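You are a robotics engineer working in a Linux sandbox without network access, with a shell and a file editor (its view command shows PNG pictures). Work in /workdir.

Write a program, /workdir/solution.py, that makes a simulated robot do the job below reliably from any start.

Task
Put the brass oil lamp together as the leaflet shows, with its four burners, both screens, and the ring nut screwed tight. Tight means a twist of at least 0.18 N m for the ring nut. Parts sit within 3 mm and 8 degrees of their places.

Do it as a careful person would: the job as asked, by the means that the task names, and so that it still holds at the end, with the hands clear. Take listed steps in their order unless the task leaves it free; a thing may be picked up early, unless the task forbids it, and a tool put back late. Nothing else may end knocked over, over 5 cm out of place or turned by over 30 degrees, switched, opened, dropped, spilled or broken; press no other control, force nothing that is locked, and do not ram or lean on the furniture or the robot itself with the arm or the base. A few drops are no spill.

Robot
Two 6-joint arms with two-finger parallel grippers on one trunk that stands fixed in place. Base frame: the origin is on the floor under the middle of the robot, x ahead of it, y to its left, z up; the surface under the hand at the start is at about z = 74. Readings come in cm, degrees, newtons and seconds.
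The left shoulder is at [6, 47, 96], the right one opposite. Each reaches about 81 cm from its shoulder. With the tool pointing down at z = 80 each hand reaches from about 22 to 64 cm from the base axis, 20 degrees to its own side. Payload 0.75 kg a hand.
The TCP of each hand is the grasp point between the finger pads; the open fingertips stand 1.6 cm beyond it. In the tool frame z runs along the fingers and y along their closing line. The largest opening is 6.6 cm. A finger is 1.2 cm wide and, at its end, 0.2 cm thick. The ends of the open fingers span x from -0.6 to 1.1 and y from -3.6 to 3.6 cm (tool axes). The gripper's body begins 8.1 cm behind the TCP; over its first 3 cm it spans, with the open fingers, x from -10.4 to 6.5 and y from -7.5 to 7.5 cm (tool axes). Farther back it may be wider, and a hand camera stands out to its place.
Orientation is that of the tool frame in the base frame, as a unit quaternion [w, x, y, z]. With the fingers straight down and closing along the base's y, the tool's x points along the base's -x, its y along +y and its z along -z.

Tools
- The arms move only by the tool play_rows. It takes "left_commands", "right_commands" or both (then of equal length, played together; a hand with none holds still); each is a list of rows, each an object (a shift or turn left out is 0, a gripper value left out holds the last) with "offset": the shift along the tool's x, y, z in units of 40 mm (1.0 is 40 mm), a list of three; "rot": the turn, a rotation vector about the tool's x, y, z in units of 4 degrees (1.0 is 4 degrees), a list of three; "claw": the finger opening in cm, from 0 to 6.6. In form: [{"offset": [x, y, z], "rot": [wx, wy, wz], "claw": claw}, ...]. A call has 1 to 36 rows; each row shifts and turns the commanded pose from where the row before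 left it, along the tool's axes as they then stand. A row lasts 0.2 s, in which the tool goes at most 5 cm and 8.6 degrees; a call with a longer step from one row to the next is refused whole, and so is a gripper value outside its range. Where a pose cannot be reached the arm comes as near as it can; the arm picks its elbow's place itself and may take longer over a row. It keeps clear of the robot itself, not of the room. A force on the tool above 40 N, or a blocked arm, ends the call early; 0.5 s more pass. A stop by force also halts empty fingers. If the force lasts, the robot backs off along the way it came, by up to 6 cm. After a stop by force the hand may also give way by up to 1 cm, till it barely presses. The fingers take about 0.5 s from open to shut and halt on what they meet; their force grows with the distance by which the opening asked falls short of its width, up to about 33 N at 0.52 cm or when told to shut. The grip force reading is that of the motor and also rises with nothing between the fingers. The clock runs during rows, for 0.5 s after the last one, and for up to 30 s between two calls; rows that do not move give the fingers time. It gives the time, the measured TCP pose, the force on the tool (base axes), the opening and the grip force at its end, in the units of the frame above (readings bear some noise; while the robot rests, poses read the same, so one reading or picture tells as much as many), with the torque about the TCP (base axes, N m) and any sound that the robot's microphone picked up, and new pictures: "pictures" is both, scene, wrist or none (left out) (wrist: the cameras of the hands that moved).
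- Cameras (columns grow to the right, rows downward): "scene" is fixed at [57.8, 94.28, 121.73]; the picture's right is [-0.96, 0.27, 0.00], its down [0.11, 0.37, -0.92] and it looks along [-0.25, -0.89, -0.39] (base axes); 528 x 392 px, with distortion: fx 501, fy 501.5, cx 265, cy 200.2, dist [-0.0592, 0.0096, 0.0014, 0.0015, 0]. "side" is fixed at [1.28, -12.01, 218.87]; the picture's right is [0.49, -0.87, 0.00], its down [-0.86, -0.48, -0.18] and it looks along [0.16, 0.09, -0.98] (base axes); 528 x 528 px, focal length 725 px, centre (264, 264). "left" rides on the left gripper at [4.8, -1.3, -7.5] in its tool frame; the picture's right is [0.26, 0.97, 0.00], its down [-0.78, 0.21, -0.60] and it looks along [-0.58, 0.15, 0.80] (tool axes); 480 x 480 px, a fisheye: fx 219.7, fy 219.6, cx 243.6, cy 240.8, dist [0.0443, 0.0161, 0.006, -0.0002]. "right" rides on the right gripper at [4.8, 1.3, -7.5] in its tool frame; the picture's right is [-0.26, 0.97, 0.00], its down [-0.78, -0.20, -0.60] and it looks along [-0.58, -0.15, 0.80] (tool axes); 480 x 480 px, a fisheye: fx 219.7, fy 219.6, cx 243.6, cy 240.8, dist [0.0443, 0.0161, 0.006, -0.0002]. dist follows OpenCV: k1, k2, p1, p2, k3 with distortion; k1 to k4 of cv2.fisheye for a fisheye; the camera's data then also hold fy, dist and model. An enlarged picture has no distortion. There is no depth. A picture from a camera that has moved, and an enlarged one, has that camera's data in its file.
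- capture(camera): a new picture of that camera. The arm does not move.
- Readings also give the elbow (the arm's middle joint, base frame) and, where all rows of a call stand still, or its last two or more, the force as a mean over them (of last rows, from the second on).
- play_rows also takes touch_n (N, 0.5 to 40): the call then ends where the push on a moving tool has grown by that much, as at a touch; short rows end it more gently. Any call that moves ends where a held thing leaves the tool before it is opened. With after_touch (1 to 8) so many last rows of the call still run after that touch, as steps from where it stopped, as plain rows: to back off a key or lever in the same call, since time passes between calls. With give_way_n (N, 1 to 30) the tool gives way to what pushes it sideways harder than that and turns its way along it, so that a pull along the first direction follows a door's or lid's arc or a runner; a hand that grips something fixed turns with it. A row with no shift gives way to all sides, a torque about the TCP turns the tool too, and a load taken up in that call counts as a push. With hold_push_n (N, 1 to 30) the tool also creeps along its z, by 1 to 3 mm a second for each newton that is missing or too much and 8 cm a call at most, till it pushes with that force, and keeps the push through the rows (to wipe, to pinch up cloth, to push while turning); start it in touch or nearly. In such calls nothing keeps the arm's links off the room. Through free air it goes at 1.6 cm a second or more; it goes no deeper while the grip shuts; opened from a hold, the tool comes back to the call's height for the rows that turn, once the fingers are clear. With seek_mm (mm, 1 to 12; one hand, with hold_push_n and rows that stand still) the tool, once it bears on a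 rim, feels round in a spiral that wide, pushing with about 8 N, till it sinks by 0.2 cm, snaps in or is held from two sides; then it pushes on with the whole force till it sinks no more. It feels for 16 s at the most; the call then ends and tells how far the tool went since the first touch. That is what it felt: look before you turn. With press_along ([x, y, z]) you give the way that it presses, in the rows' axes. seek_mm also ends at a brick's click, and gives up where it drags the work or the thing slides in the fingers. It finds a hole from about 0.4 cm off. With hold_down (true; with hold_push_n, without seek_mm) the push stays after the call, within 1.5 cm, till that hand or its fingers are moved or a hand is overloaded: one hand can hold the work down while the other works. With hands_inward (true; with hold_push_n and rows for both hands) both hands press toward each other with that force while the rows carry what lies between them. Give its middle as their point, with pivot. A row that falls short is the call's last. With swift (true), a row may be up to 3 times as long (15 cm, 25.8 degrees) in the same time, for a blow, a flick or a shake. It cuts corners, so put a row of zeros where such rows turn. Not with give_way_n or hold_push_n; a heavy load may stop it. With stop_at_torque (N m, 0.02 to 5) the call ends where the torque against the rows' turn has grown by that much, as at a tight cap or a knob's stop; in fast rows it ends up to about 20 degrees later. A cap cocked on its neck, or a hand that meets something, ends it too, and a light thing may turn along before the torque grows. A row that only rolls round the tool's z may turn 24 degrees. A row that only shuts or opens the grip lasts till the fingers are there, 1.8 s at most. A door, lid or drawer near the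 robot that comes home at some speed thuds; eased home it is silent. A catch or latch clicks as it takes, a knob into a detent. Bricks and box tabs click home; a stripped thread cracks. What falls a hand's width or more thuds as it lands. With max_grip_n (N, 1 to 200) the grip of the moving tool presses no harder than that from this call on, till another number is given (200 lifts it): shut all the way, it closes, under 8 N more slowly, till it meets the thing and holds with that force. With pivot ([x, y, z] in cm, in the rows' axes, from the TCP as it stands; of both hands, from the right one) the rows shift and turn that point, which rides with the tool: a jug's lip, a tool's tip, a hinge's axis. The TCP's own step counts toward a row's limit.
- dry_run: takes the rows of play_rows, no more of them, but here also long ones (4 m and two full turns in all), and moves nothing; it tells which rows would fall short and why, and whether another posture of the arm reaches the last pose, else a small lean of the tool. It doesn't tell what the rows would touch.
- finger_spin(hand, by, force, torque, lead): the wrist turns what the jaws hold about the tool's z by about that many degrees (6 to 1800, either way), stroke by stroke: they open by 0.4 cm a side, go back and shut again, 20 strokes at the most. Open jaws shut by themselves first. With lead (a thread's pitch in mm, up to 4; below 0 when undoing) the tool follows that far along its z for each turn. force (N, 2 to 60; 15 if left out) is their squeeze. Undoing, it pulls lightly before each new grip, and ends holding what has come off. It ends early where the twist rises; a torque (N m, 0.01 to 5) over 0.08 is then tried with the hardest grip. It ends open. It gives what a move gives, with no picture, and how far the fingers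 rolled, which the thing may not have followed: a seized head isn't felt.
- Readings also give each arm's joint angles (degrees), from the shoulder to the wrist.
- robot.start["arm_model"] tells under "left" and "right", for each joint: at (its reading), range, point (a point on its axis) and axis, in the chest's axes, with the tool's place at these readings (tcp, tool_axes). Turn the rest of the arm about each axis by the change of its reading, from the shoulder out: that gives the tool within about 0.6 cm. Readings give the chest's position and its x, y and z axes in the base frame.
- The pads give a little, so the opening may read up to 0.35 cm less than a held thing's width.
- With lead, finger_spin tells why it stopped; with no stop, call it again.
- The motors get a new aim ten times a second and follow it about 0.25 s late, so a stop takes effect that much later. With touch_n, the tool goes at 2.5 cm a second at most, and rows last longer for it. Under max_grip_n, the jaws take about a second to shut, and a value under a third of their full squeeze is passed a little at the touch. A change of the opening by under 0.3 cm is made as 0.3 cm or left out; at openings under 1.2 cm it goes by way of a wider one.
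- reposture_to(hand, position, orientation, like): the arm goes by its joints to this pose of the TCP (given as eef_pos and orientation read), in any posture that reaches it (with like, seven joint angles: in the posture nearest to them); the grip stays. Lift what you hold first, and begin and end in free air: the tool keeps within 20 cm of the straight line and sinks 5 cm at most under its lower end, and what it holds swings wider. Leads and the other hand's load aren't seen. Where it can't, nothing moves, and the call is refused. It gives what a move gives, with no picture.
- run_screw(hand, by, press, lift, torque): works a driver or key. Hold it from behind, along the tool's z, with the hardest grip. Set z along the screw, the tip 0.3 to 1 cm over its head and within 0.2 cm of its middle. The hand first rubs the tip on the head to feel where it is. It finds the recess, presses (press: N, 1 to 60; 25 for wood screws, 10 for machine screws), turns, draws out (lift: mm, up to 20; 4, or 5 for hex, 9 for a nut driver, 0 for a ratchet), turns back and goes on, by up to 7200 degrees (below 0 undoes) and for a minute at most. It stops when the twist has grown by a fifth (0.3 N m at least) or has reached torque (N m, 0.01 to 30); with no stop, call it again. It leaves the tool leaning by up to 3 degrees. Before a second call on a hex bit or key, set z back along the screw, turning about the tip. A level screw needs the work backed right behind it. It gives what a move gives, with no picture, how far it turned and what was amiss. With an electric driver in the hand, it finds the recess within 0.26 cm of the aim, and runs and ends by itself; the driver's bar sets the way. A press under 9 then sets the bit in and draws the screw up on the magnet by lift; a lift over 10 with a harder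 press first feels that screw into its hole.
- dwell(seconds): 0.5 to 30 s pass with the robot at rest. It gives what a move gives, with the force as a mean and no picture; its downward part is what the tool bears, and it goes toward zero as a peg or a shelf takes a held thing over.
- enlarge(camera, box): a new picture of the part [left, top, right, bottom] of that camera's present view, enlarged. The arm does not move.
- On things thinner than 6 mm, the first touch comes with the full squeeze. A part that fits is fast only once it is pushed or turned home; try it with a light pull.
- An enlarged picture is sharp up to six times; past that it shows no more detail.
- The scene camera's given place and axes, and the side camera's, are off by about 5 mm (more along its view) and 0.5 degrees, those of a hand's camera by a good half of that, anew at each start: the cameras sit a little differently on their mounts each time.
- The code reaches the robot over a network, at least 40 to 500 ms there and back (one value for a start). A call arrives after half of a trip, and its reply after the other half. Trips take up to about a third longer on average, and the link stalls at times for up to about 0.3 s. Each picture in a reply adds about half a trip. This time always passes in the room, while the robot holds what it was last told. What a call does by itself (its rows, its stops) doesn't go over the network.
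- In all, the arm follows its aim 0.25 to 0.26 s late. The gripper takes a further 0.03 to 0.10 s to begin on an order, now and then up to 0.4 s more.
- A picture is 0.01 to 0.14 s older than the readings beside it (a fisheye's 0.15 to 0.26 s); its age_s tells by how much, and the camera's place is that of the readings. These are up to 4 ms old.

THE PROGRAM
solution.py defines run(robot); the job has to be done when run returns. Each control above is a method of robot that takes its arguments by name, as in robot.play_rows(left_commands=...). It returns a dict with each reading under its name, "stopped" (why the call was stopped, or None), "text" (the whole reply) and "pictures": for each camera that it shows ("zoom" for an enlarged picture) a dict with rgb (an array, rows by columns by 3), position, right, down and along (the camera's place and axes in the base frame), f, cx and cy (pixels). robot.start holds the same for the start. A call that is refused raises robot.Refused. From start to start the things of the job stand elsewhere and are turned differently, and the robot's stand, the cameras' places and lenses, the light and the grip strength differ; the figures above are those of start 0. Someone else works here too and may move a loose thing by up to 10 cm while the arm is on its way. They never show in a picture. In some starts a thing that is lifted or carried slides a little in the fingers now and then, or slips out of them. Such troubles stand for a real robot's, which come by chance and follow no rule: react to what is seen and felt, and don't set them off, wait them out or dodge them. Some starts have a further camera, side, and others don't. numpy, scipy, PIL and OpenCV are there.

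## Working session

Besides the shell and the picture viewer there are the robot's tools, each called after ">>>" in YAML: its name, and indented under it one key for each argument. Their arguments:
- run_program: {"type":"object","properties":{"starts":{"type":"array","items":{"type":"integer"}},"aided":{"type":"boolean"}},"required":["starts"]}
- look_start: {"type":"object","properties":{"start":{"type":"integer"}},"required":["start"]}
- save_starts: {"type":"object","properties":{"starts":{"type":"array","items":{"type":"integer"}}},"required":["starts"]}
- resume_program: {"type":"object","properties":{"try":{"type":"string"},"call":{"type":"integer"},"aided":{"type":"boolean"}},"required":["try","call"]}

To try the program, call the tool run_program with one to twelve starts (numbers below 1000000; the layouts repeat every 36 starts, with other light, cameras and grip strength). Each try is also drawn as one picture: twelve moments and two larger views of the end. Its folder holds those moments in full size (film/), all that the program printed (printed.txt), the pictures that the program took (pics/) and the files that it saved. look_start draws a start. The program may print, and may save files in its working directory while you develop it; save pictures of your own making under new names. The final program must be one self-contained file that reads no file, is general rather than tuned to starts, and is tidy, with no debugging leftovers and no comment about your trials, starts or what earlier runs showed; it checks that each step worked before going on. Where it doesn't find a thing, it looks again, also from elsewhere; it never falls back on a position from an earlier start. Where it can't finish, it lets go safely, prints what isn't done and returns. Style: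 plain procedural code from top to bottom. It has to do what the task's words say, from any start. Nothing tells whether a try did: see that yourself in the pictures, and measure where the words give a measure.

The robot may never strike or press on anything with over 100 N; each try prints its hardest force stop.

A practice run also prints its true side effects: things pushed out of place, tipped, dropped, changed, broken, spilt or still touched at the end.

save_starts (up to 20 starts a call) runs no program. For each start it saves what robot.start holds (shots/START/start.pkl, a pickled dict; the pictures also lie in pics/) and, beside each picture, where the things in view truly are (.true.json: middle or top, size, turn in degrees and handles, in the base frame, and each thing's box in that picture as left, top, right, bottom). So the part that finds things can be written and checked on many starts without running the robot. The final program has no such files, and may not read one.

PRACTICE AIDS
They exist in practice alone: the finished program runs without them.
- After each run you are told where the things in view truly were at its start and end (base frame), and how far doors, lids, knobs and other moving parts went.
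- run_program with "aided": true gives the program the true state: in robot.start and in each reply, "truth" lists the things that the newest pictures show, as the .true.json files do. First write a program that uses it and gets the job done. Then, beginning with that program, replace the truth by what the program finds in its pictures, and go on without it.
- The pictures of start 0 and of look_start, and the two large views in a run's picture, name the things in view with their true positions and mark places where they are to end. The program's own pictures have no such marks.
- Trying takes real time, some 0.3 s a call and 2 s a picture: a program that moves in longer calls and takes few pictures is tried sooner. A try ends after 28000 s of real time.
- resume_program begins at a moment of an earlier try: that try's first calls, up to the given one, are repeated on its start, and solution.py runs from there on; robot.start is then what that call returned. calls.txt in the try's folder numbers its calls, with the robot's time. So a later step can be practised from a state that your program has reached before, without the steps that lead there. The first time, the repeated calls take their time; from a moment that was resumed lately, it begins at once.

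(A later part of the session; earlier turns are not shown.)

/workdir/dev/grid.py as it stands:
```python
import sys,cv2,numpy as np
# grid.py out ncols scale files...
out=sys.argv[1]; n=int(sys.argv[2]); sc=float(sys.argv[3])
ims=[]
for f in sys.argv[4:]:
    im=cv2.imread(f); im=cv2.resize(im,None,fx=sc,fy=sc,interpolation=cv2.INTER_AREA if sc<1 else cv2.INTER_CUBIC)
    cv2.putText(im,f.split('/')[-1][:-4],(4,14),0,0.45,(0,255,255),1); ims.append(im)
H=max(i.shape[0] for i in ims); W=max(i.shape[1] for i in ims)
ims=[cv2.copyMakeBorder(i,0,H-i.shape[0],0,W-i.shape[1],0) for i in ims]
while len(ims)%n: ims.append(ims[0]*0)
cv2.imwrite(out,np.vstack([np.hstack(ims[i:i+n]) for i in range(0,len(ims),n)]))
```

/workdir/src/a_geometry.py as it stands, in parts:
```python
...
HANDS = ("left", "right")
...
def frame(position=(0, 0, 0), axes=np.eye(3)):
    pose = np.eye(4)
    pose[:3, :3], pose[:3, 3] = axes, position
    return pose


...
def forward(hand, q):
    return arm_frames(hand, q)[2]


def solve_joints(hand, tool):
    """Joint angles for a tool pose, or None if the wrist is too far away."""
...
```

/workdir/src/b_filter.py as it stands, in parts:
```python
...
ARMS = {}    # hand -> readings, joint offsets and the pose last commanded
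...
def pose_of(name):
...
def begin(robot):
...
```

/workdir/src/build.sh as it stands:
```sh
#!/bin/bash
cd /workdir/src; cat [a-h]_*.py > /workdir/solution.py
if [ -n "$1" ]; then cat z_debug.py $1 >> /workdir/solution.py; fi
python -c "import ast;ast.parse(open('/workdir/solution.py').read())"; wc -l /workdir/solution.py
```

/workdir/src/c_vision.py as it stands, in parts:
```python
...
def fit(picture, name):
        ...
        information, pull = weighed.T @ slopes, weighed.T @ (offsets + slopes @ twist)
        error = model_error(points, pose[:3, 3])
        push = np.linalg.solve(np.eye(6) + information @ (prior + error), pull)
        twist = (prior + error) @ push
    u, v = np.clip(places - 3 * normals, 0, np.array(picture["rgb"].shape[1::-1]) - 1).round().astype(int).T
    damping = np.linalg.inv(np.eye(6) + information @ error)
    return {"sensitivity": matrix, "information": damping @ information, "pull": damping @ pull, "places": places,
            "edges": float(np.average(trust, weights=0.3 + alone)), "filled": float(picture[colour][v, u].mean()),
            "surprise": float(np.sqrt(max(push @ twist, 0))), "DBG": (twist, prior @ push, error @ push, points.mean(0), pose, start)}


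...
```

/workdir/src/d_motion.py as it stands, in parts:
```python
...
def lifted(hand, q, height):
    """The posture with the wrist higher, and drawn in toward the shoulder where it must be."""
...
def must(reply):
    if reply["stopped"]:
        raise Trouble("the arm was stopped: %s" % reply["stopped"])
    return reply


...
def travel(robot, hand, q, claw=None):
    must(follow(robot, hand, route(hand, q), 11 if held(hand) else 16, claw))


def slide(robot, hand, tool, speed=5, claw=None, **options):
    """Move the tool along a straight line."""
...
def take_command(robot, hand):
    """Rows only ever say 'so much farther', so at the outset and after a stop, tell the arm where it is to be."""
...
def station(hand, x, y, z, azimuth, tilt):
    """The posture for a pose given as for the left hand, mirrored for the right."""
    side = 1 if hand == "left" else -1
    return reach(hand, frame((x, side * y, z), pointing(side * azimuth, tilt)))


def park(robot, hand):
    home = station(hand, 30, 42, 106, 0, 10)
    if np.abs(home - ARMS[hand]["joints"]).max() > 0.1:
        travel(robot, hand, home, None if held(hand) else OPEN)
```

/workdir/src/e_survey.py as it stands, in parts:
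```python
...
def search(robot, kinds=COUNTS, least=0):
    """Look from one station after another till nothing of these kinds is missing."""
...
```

```bash
cd /workdir; f=runs/022_start7/log.txt; sed -n '1180,1236p' $f | grep -v "> foot" | cut -c1-165 | tail -40; r=runs/022_start7; python dev/grid.py dev/g.png 4 0.9 $r/f351* $r/f352* $r/f452* $r/f454* $r/f456* $r/f458* $r/f462* $r/f465*
```

```text
 643.4 > insert left lid
 643.4 > watch right
 647.2   move right call 523 [ 28.72 -17.99 102.63] az 60 tilt 40 miss [ 0.12  0.08 -0.05] 0.2 F [0.3, -0.6, 4.7] w 6.57
 647.2 > check_lamp right
 647.2   fit f438 pic 286 right foot: e0.78 f0.96 s0.6 n187
 647.2   fit f439 pic 287 left foot: e0.50 f1.00 s3.2 n68
 647.2   fit f440 pic 287 left lid: e0.60 f0.56 s0.3 n310
 647.2      -> lid at [34.84 -5.35 98.03] moved [-0.  0. -0.] [ 0.19  0.12 -0.  ] true [35.3, -5.3, 98.8] yaw -132.0 tilt 1 err [-0.46 -0.06  0.13]
 647.2   fit f441 pic 288 right foot: e0.84 f0.95 s2.9 n109
 647.2   fit f442 pic 288 right lid: e0.58 f0.59 s3.7 n218
 647.2      -> lid at [34.87 -5.26 97.65] moved [-0.02  0.08 -0.38] [ 0.4  0.2 -0. ] true [35.3, -5.3, 98.8] yaw -132.0 tilt 1 err [-0.43  0.03 -0.25]
 649.8   move left call 527 [34.62 -6.08 98.32] az -59 tilt 20 miss [ 0.07 -0.   -0.4 ] 0.4 F [3.3, -4.9, 3.5] w 4.65
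 649.8   fit f443 pic 289 left foot: e0.46 f1.00 s0.5 n63
 649.8   fit f444 pic 289 left lid: e0.59 f0.59 s0.4 n314
 649.8      -> lid at [34.58 -6.01 96.14] moved [0.   0.   0.01] [-0.11 -0.1  -0.  ] true [35.1, -6.0, 97.3] yaw -132.0 tilt 0 err [-0.52 -0.01 -0.26]
 649.8   fit f445 pic 290 right foot: e0.85 f0.99 s2.0 n128
 649.8   fit f446 pic 290 right lid: e0.60 f0.65 s2.1 n220
 649.8      -> lid at [34.55 -6.   96.05] moved [-0.02  0.   -0.08] [0.05 0.28 0.01] true [35.0, -6.0, 97.3] yaw -133.0 tilt 0 err [-0.44 -0.   -0.35]
 651.4   move left call 530 [34.62 -6.18 98.17] az -59 tilt 21 miss [ 0.1  -0.11  0.11] 0.2 F [9.4, -18.6, 1.8] w 4.65
 651.4   fit f447 pic 291 left foot: e0.47 f1.00 s0.3 n68
 651.4   fit f448 pic 291 left lid: e0.59 f0.59 s0.4 n315
 651.4      -> lid at [34.58 -6.14 96.  ] moved [0.   0.   0.01] [-0.13 -0.11 -0.  ] true [35.0, -6.1, 97.2] yaw -133.0 tilt 0 err [-0.42 -0.03 -0.3 ]
 651.4   fit f449 pic 292 right foot: e0.85 f0.99 s0.7 n123
 651.4   fit f450 pic 292 right lid: e0.60 f0.68 s1.6 n219
 651.4      -> lid at [34.56 -6.13 95.97] moved [-0.01  0.01 -0.02] [-0.04  0.21  0.  ] true [35.0, -6.1, 97.2] yaw -133.0 tilt 0 err [-0.44 -0.03 -0.33]
 653.3   move left call 533 [34.5  -6.11 97.82] az -59 tilt 21 miss [-0.02 -0.02  0.16] 0.2 F [10.8, -19.6, 2.7] w 4.65
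 653.3   fit f451 pic 293 left foot: e0.46 f1.00 s0.3 n62
 653.3   fit f452 pic 293 left lid: e0.60 f0.56 s0.5 n314
 653.3      -> lid at [34.46 -6.06 95.65] moved [0. 0. 0.] [-0.08 -0.1  -0.  ] true [34.9, -6.1, 96.9] yaw -133.0 tilt 1 err [-0.44  0.05 -0.35]
 653.3   fit f453 pic 294 right foot: e0.85 f0.99 s0.3 n121
 653.3   fit f454 pic 294 right lid: e0.61 f0.68 s1.3 n216
 653.3      -> lid at [34.46 -6.06 95.65] moved [-0. -0. -0.] [-0.08  0.15  0.  ] true [34.9, -6.1, 96.9] yaw -133.0 tilt 1 err [-0.44  0.05 -0.35]
 653.3   off lid [-0.02 -0.04  7.97] [-0.4   0.03  0.02]
 655.6   move left call 536 [34.36 -6.16 96.73] az -58 tilt 21 miss [-0.16 -0.06  0.02] 0.3 F [2.7, -3.3, 4.4] w 4.65
 655.6   fit f455 pic 295 left foot: e0.48 f1.00 s0.2 n49
 655.6   fit f456 pic 295 left lid: e0.55 f0.56 s3.0 n306
 655.6      -> lid at [34.33 -6.1  94.57] moved [0.   0.   0.01] [ 1.78  0.98 -0.  ] true [34.8, -6.1, 95.7] yaw -133.0 tilt 6 err [-0.46 -0.02 -0.23]
 655.6   fit f457 pic 296 right foot: e0.81 f0.95 s0.9 n112
 655.6   fit f458 pic 296 right lid: e0.51 f0.69 s3.0 n216
 655.6      -> lid at [34.35 -6.15 94.5 ] moved [ 0.02 -0.05 -0.08] [0.66 0.4  0.  ] true [34.8, -6.1, 95.7] yaw -134.0 tilt 7 err [-0.43 -0.08 -0.3 ]
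```

View /workdir/dev/g.png

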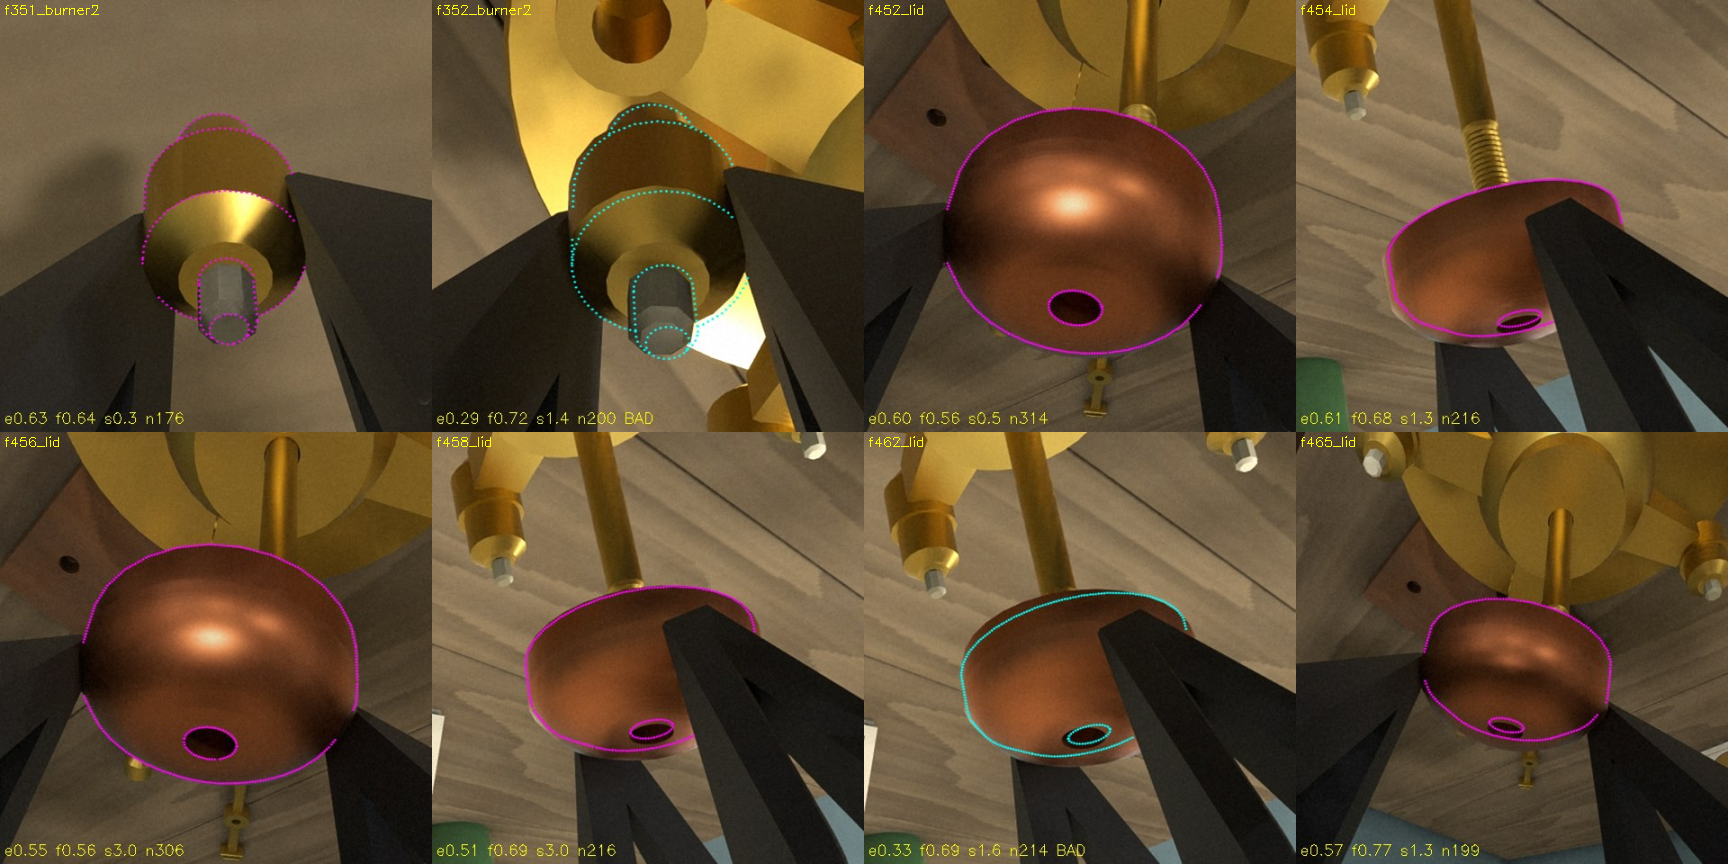

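```bash
cd /workdir; r=runs/022_start7; python dev/grid.py dev/g.png 4 0.9 $r/f438* $r/f439* $r/f441* $r/f443*; grep -A1 "f43[89]\|f441" $r/log.txt | cut -c1-170; cat runs/022_*/log.txt | grep "fit f" | python -c "
import sys,re,collections,numpy as np
D=collections.defaultdict(list)
for l in sys.stdin:
    m=re.search(r'(left|right) (\w+)( \d| guess)?: e([\d.]+) f([\d.]+) s([\d.]+) n(\d+)',l)
    if m and m[3]!=' guess': D[m[2]].append([float(m[k]) for k in (4,5,6,7)])
for k,v in D.items():
    v=np.array(v); print(k,len(v),'edges hist',np.histogram(v[:,0],[0,.3,.36,.42,.48,.54,.6,.66,.72,1])[0],'surprise(e>.6)',np.histogram(v[v[:,0]>.6,2],[0,1,2,3,4.5,7,99])[0])
"
```

```text
 647.2   fit f438 pic 286 right foot: e0.78 f0.96 s0.6 n187
 647.2      -> foot at [34.62 -5.66 74.01] moved [ 0.08 -0.06  0.  ] [ 0. -0.  0.] true [35.3, -5.2, 84.5] yaw 164.0 tilt 0 err [-0.67 -0.43  0.06]
 647.2   fit f439 pic 287 left foot: e0.50 f1.00 s3.2 n68
 647.2      -> foot at [34.35 -5.95 74.01] moved [-0.27 -0.29  0.  ] [ 0.01 -0.01  0.  ] true [35.3, -5.2, 84.5] yaw 164.0 tilt 0 err [-0.94 -0.72  0.06]
--
 647.2   fit f441 pic 288 right foot: e0.84 f0.95 s2.9 n109
 647.2      -> foot at [34.44 -5.99 74.01] moved [ 0.09 -0.04 -0.  ] [ 0.01  0.01 -0.  ] true [35.3, -5.2, 84.5] yaw 164.0 tilt 0 err [-0.86 -0.76  0.06]
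left 16 edges hist [ 0  0  0  0  0  0  0  0 16] surprise(e>.6) [8 7 1 0 0 0]
right 16 edges hist [ 0  0  0  0  0  0  0  0 16] surprise(e>.6) [9 7 0 0 0 0]
font 670 edges hist [  2   0   0   1   2  23  99 203 340] surprise(e>.6) [473 139  12   1   1   1]
screen 312 edges hist [  4   1   0   0   0   0  18  59 230] surprise(e>.6) [216  61   8   6  13   0]
nut 180 edges hist [ 10   1   1   2   0   6  22  10 128] surprise(e>.6) [120  30   6   2   1   0]
spacer 143 edges hist [ 0  0  0  0  0  5 10 51 77] surprise(e>.6) [117  19   2   0   0   0]
burner 767 edges hist [ 17   4   2   3  26 109 189 153 264] surprise(e>.6) [483  75  12   4   0   0]
lid 255 edges hist [ 7  2  1  0  5 68 89 10 73] surprise(e>.6) [130  17   4   0   0   0]
bracket 220 edges hist [  2   1   0   0  13   8  18  25 153] surprise(e>.6) [131  56   7   1   0   0]
foot 757 edges hist [  6   5   7  12  16  16  25  47 623] surprise(e>.6) [566 102  16   7   0   0]
stem 255 edges hist [  0   0   0   0   0   5  62 111  77] surprise(e>.6) [211  28   5   4   0   0]
dish 252 edges hist [34  4  3  6  6 26 67 35 71] surprise(e>.6) [74 55 24  7  0  0]
```

View /workdir/dev/g.png

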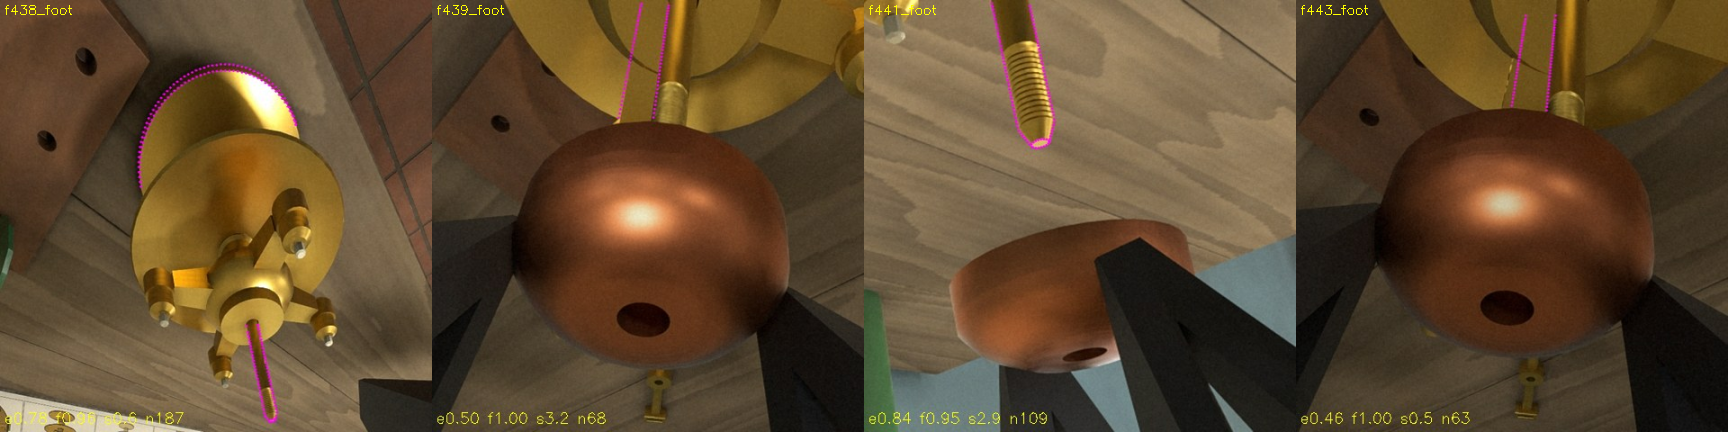

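```bash
cd /workdir/src; df -h /workdir | tail -1; du -sh ../runs; sed -i 's/, "DBG": (twist, prior @ push, error @ push, points.mean(0), pose, start)}/}/' c_vision.py
cat > x_fr.py <<'E'
REC = []
_send = send
def send(robot, hand, aims, claw=None, **o):
    q0 = ARMS[hand]["joints"].copy(); c0 = solve_joints(hand, ARMS[hand]["command"])
    r = _send(robot, hand, aims, claw, **o)
    REC.append(dict(hand=hand, t=r["t"], q0=q0, c0=c0, aims=np.array([solve_joints(hand, a) for a in aims]), q=ARMS[hand]["joints"].copy(), sense=ARMS[hand]["sense"].copy(), F=r[hand + "_wrist_force"], T=r[hand + "_torque"], stopped=r["stopped"]))
    return r
_f2 = follow
def follow(robot, hand, path, speed, claw=None, free=True, **k):
    r = _f2(robot, hand, path, speed, claw, free, **k); REC[-1]["target"] = path[-1]; return r
def run(robot):
    begin(robot); rng = np.random.default_rng(1)
    for hand in HANDS:
        tool = pose_of(hand)
        must(follow(robot, hand, [lifted(hand, ARMS[hand]["joints"], h) for h in np.linspace(0, max(0, 106 - tool[2, 3]), 6)], 16))
        park(robot, hand); take_command(robot, hand)
    for hand in HANDS:
        for st in [(36, 13, 109, -10, 15), (50, 33, 109, -105, 25), (40, 0, 108, -45, 45), (35, 40, 108, 0, 10), (50, 45, 108, 40, 30)]:
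            q = station(hand, *st); travel(robot, hand, q); T = forward(hand, q)
            for dz in (2.5, 4.5, 5.1, 5.5, 4.5, 5.1, 5.5, 4.5, 5.1, 5.5):
                slide(robot, hand, frame(T[:3, 3] + np.r_[rng.normal(0, .04, 2), -dz], T[:3, :3]))
                robot.dwell(seconds=1.0) if dz > 5.3 else None
        park(robot, hand)
    _pickle.dump(REC, open("rec.pkl", "wb"))
E
./build.sh x_fr.py
```

```text
/dev/vda        252G  4.3G   77G   6% /
2.7G	../runs
1921 /workdir/solution.py
```

>>> run_program:
  starts: [0,2,6,8,11,13]

```text
start 0: the program ran to its end; ended at 231 s after 148 calls; force stops 0; side effects: none; picture: runs/023_start0/film.png
truly, at the start (base frame, cm): lamp foot middle [27.6, -0.4, 84.5], turned -89.0 degrees; baluster stem middle [20.4, 19.4, 76.2], turned -78.0 degrees; drip dish middle [30.9, 36.5, 75.2], turned 148.0 degrees; oil font middle [37.8, 18.6, 76.1], turned -2.0 degrees; wick burner middle [43.1, 4.8, 75.6], turned 166.0 degrees; wick burner middle [34.1, 9.1, 75.6], turned 20.0 degrees; wick burner middle [28.4, 14.6, 75.6], turned 82.0 degrees; wick burner middle [42.6, -31.1, 75.6], turned -30.0 degrees; copper lid middle [49.7, 27.9, 74.9], turned -88.0 degrees; screen bracket middle [26.5, -29.0, 74.7], turned 12.0 degrees; ball spacer middle [52.0, -27.6, 75.4], turned 48.0 degrees; green screen middle [37.1, -12.7, 78.2], turned -87.0 degrees; green screen middle [37.4, -18.7, 78.2], turned -87.0 degrees; ring nut middle [39.4, -2.5, 74.9], turned -165.0 degrees; burner holder middle [31.5, -15.7, 74.8], turned -87.0 degrees; leaflet middle [69.3, 0.9, 87.3], turned -76.0 degrees
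truly, at the end (base frame, cm): lamp foot middle [27.6, -0.4, 84.5], turned -89.0 degrees; baluster stem middle [20.4, 19.4, 76.2], turned -78.0 degrees; drip dish middle [30.9, 36.5, 75.2], turned 148.0 degrees; oil font middle [37.8, 18.6, 76.1], turned -2.0 degrees; wick burner middle [43.1, 4.8, 75.6], turned 166.0 degrees; wick burner middle [34.1, 9.1, 75.6], turned 20.0 degrees; wick burner middle [28.4, 14.6, 75.6], turned 82.0 degrees; wick burner middle [42.6, -31.1, 75.6], turned -30.0 degrees; copper lid middle [49.7, 27.9, 74.9], turned -88.0 degrees; screen bracket middle [26.5, -29.0, 74.7], turned 12.0 degrees; ball spacer middle [52.0, -27.6, 75.4], turned 48.0 degrees; green screen middle [37.1, -12.7, 78.2], turned -87.0 degrees; green screen middle [37.4, -18.7, 78.2], turned -87.0 degrees; ring nut middle [39.4, -2.5, 74.9], turned -165.0 degrees; burner holder middle [31.5, -15.7, 74.8], turned -87.0 degrees

start 2: the program ran to its end; ended at 237 s after 148 calls; force stops 0; side effects: none; picture: runs/023_start2/film.png
truly, at the start (base frame, cm): lamp foot middle [38.2, 9.9, 84.5], turned 169.0 degrees; baluster stem middle [49.9, 4.1, 76.2], turned 169.0 degrees; drip dish middle [34.8, 39.9, 75.2], turned 122.0 degrees; oil font middle [54.1, 26.2, 76.1], turned 10.0 degrees; wick burner middle [24.6, 15.5, 75.6], turned -116.0 degrees; wick burner middle [53.5, -14.8, 75.6], turned -152.0 degrees; wick burner middle [44.2, 25.3, 75.6], turned 70.0 degrees; wick burner middle [49.4, 9.4, 75.6], turned 85.0 degrees; copper lid middle [60.3, 39.8, 74.9], turned -71.0 degrees; screen bracket middle [48.5, -24.8, 74.7], turned 31.0 degrees; ball spacer middle [27.9, -22.3, 75.4], turned -127.0 degrees; green screen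 middle [41.1, -5.0, 78.2], turned -91.0 degrees; green screen middle [41.0, -11.0, 78.2], turned -91.0 degrees; ring nut middle [61.1, -6.3, 74.9], turned 72.0 degrees; burner holder middle [35.3, -7.6, 74.8], turned -91.0 degrees; leaflet middle [76.4, 5.1, 87.3], turned -90.0 degrees
truly, at the end (base frame, cm): lamp foot middle [38.2, 9.9, 84.5], turned 169.0 degrees; baluster stem middle [49.9, 4.1, 76.2], turned 169.0 degrees; drip dish middle [34.8, 39.9, 75.2], turned 122.0 degrees; oil font middle [54.1, 26.2, 76.1], turned 10.0 degrees; wick burner middle [24.6, 15.5, 75.6], turned -116.0 degrees; wick burner middle [53.5, -14.8, 75.6], turned -152.0 degrees; wick burner middle [44.2, 25.3, 75.6], turned 70.0 degrees; wick burner middle [49.4, 9.4, 75.6], turned 85.0 degrees; copper lid middle [60.3, 39.8, 74.9], turned -71.0 degrees; screen bracket middle [48.5, -24.8, 74.7], turned 31.0 degrees; ball spacer middle [27.9, -22.3, 75.4], turned -127.0 degrees; green screen middle [41.1, -5.0, 78.2], turned -91.0 degrees; green screen middle [41.0, -11.0, 78.2], turned -91.0 degrees; ring nut middle [61.1, -6.3, 74.9], turned 72.0 degrees

start 6: the program ran to its end; ended at 243 s after 148 calls; force stops 0; side effects: none; picture: runs/023_start6/film.png
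truly, at the start (base frame, cm): lamp foot middle [45.8, 4.6, 84.5], turned 10.0 degrees; baluster stem middle [34.7, 16.6, 76.2], turned 41.0 degrees; drip dish middle [40.0, 34.2, 75.2], turned 166.0 degrees; oil font middle [61.1, 13.8, 76.1], turned -90.0 degrees; wick burner middle [67.1, -22.2, 75.6], turned 53.0 degrees; wick burner middle [28.2, 13.9, 75.6], turned 62.0 degrees; wick burner middle [61.0, -32.3, 75.6], turned -92.0 degrees; wick burner middle [29.6, -6.8, 75.6], turned 131.0 degrees; copper lid middle [60.8, 36.0, 74.9], turned -68.0 degrees; screen bracket middle [61.3, -9.5, 74.7], turned 91.0 degrees; ball spacer middle [49.0, -37.8, 75.4], turned -71.0 degrees; green screen middle [45.7, -12.8, 78.2], turned -74.0 degrees; green screen middle [47.4, -18.6, 78.2], turned -74.0 degrees; ring nut middle [55.8, -8.3, 74.9], turned 122.0 degrees; burner holder middle [40.9, -17.0, 74.8], turned -74.0 degrees
truly, at the end (base frame, cm): lamp foot middle [45.8, 4.6, 84.5], turned 10.0 degrees; baluster stem middle [34.7, 16.6, 76.2], turned 41.0 degrees; drip dish middle [40.0, 34.2, 75.2], turned 166.0 degrees; oil font middle [61.1, 13.8, 76.1], turned -90.0 degrees; wick burner middle [67.1, -22.2, 75.6], turned 53.0 degrees; wick burner middle [28.2, 13.9, 75.6], turned 62.0 degrees; wick burner middle [61.0, -32.3, 75.6], turned -92.0 degrees; wick burner middle [29.6, -6.8, 75.6], turned 131.0 degrees; copper lid middle [60.8, 36.0, 74.9], turned -68.0 degrees; screen bracket middle [61.3, -9.5, 74.7], turned 91.0 degrees; ball spacer middle [49.0, -37.8, 75.4], turned -71.0 degrees; green screen middle [45.7, -12.8, 78.2], turned -74.0 degrees; green screen middle [47.4, -18.6, 78.2], turned -74.0 degrees; ring nut middle [55.8, -8.3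, 74.9], turned 122.0 degrees; burner holder middle [40.9, -17.0, 74.8], turned -74.0 degrees

start 8: the program ran to its end; ended at 239 s after 148 calls; force stops 0; side effects: none; picture: runs/023_start8/film.png
truly, at the start (base frame, cm): lamp foot middle [49.3, 9.8, 84.5], turned 157.0 degrees; baluster stem middle [32.4, 16.4, 76.2], turned -145.0 degrees; drip dish middle [36.6, 53.1, 75.2], turned -96.0 degrees; oil font middle [50.1, 28.9, 76.1], turned -20.0 degrees; wick burner middle [27.6, -9.9, 75.6], turned 19.0 degrees; wick burner middle [35.3, 4.1, 75.6], turned 13.0 degrees; wick burner middle [39.9, 20.4, 75.6], turned -110.0 degrees; wick burner middle [27.4, 0.4, 75.6], turned -66.0 degrees; copper lid middle [52.5, 47.5, 74.9], turned -82.0 degrees; screen bracket middle [58.3, -8.6, 74.7], turned -73.0 degrees; ball spacer middle [28.1, -22.1, 75.4], turned -179.0 degrees; green screen middle [48.0, -5.7, 78.2], turned -94.0 degrees; green screen middle [47.5, -11.7, 78.2], turned -94.0 degrees; ring nut middle [40.6, -21.7, 74.9], turned 35.0 degrees; burner holder middle [42.0, -8.1, 74.8], turned -94.0 degrees
truly, at the end (base frame, cm): lamp foot middle [49.3, 9.8, 84.5], turned 157.0 degrees; baluster stem middle [32.4, 16.4, 76.2], turned -145.0 degrees; drip dish middle [36.6, 53.1, 75.2], turned -96.0 degrees; oil font middle [50.1, 28.9, 76.1], turned -20.0 degrees; wick burner middle [27.6, -9.9, 75.6], turned 19.0 degrees; wick burner middle [35.3, 4.1, 75.6], turned 13.0 degrees; wick burner middle [39.9, 20.4, 75.6], turned -110.0 degrees; wick burner middle [27.4, 0.4, 75.6], turned -66.0 degrees; copper lid middle [52.5, 47.5, 74.9], turned -82.0 degrees; screen bracket middle [58.3, -8.6, 74.7],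 turned -73.0 degrees; ball spacer middle [28.1, -22.1, 75.4], turned -179.0 degrees; green screen middle [48.0, -5.7, 78.2], turned -94.0 degrees; green screen middle [47.5, -11.7, 78.2], turned -94.0 degrees; ring nut middle [40.6, -21.7, 74.9], turned 35.0 degrees

start 11: the program ran to its end; ended at 258 s after 148 calls; force stops 0; side effects: none; picture: runs/023_start11/film.png
truly, at the start (base frame, cm): lamp foot middle [53.4, 5.4, 84.5], turned 104.0 degrees; baluster stem middle [30.4, 6.7, 76.2], turned -178.0 degrees; drip dish middle [37.9, 36.3, 75.2], turned -91.0 degrees; oil font middle [60.7, 29.1, 76.1], turned -176.0 degrees; wick burner middle [37.5, 4.9, 75.6], turned -132.0 degrees; wick burner middle [32.9, -29.1, 75.6], turned -40.0 degrees; wick burner middle [31.3, -33.4, 75.6], turned 16.0 degrees; wick burner middle [40.3, -27.9, 75.6], turned 103.0 degrees; copper lid middle [54.4, 44.6, 74.9], turned -117.0 degrees; screen bracket middle [55.7, -28.6, 74.7], turned -172.0 degrees; ball spacer middle [31.8, -24.2, 75.4], turned 84.0 degrees; green screen middle [48.2, -10.4, 78.2], turned -88.0 degrees; green screen middle [48.4, -16.4, 78.2], turned -88.0 degrees; ring nut middle [64.8, -15.9, 74.9], turned 65.0 degrees; burner holder middle [42.5, -13.4, 74.8], turned -88.0 degrees
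truly, at the end (base frame, cm): lamp foot middle [53.4, 5.4, 84.5], turned 104.0 degrees; baluster stem middle [30.4, 6.7, 76.2], turned -178.0 degrees; drip dish middle [37.9, 36.3, 75.2], turned -91.0 degrees; oil font middle [60.7, 29.1, 76.1], turned -176.0 degrees; wick burner middle [37.5, 4.9, 75.6], turned -132.0 degrees; wick burner middle [32.9, -29.1, 75.6], turned -40.0 degrees; wick burner middle [31.3, -33.4, 75.6], turned 16.0 degrees; wick burner middle [40.3, -27.9, 75.6], turned 103.0 degrees; copper lid middle [54.4, 44.6, 74.9], turned -117.0 degrees; screen bracket middle [55.7, -28.6, 74.7], turned -172.0 degrees; ball spacer middle [31.8, -24.2, 75.4], turned 84.0 degrees; green screen middle [48.2, -10.4, 78.2], turned -88.0 degrees; green screen middle [48.4, -16.4, 78.2], turned -88.0 degrees; ring nut middle [64.8, -15.9, 74.9], turned 65.0 degrees; burner holder middle [42.5, -13.4, 74.8], turned -88.0 degrees

start 13: the program ran to its end; ended at 238 s after 148 calls; force stops 0; side effects: none; picture: runs/023_start13/film.png
truly, at the start (base frame, cm): lamp foot middle [43.5, 9.0, 84.5], turned -90.0 degrees; baluster stem middle [26.8, 6.7, 76.2], turned -72.0 degrees; drip dish middle [34.2, 50.7, 75.2], turned -135.0 degrees; oil font middle [43.6, 25.4, 76.1], turned -138.0 degrees; wick burner middle [24.7, -5.3, 75.6], turned 66.0 degrees; wick burner middle [37.3, -18.7, 75.6], turned 17.0 degrees; wick burner middle [35.8, -23.8, 75.6], turned 82.0 degrees; wick burner middle [59.6, -13.1, 75.6], turned -144.0 degrees; copper lid middle [60.3, 41.3, 74.9], turned -55.0 degrees; screen bracket middle [55.0, 2.4, 74.7], turned -90.0 degrees; ball spacer middle [30.7, -22.8, 75.4], turned 157.0 degrees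; green screen middle [42.9, -5.6, 78.2], turned -91.0 degrees; green screen middle [42.8, -11.6, 78.2], turned -91.0 degrees; ring nut middle [47.1, -24.8, 74.9], turned 22.0 degrees; burner holder middle [37.1, -8.2, 74.8], turned -91.0 degrees
truly, at the end (base frame, cm): lamp foot middle [43.5, 9.0, 84.5], turned -90.0 degrees; baluster stem middle [26.8, 6.7, 76.2], turned -72.0 degrees; drip dish middle [34.2, 50.7, 75.2], turned -135.0 degrees; oil font middle [43.6, 25.4, 76.1], turned -138.0 degrees; wick burner middle [24.7, -5.3, 75.6], turned 66.0 degrees; wick burner middle [37.3, -18.7, 75.6], turned 17.0 degrees; wick burner middle [35.8, -23.8, 75.6], turned 82.0 degrees; wick burner middle [59.6, -13.1, 75.6], turned -144.0 degrees; copper lid middle [60.3, 41.3, 74.9], turned -55.0 degrees; screen bracket middle [55.0, 2.4, 74.7], turned -90.0 degrees; ball spacer middle [30.7, -22.8, 75.4], turned 157.0 degrees; green screen middle [42.9, -5.6, 78.2], turned -91.0 degrees; green screen middle [42.8, -11.6, 78.2], turned -91.0 degrees; ring nut middle [47.1, -24.8, 74.9], turned 22.0 degrees
```

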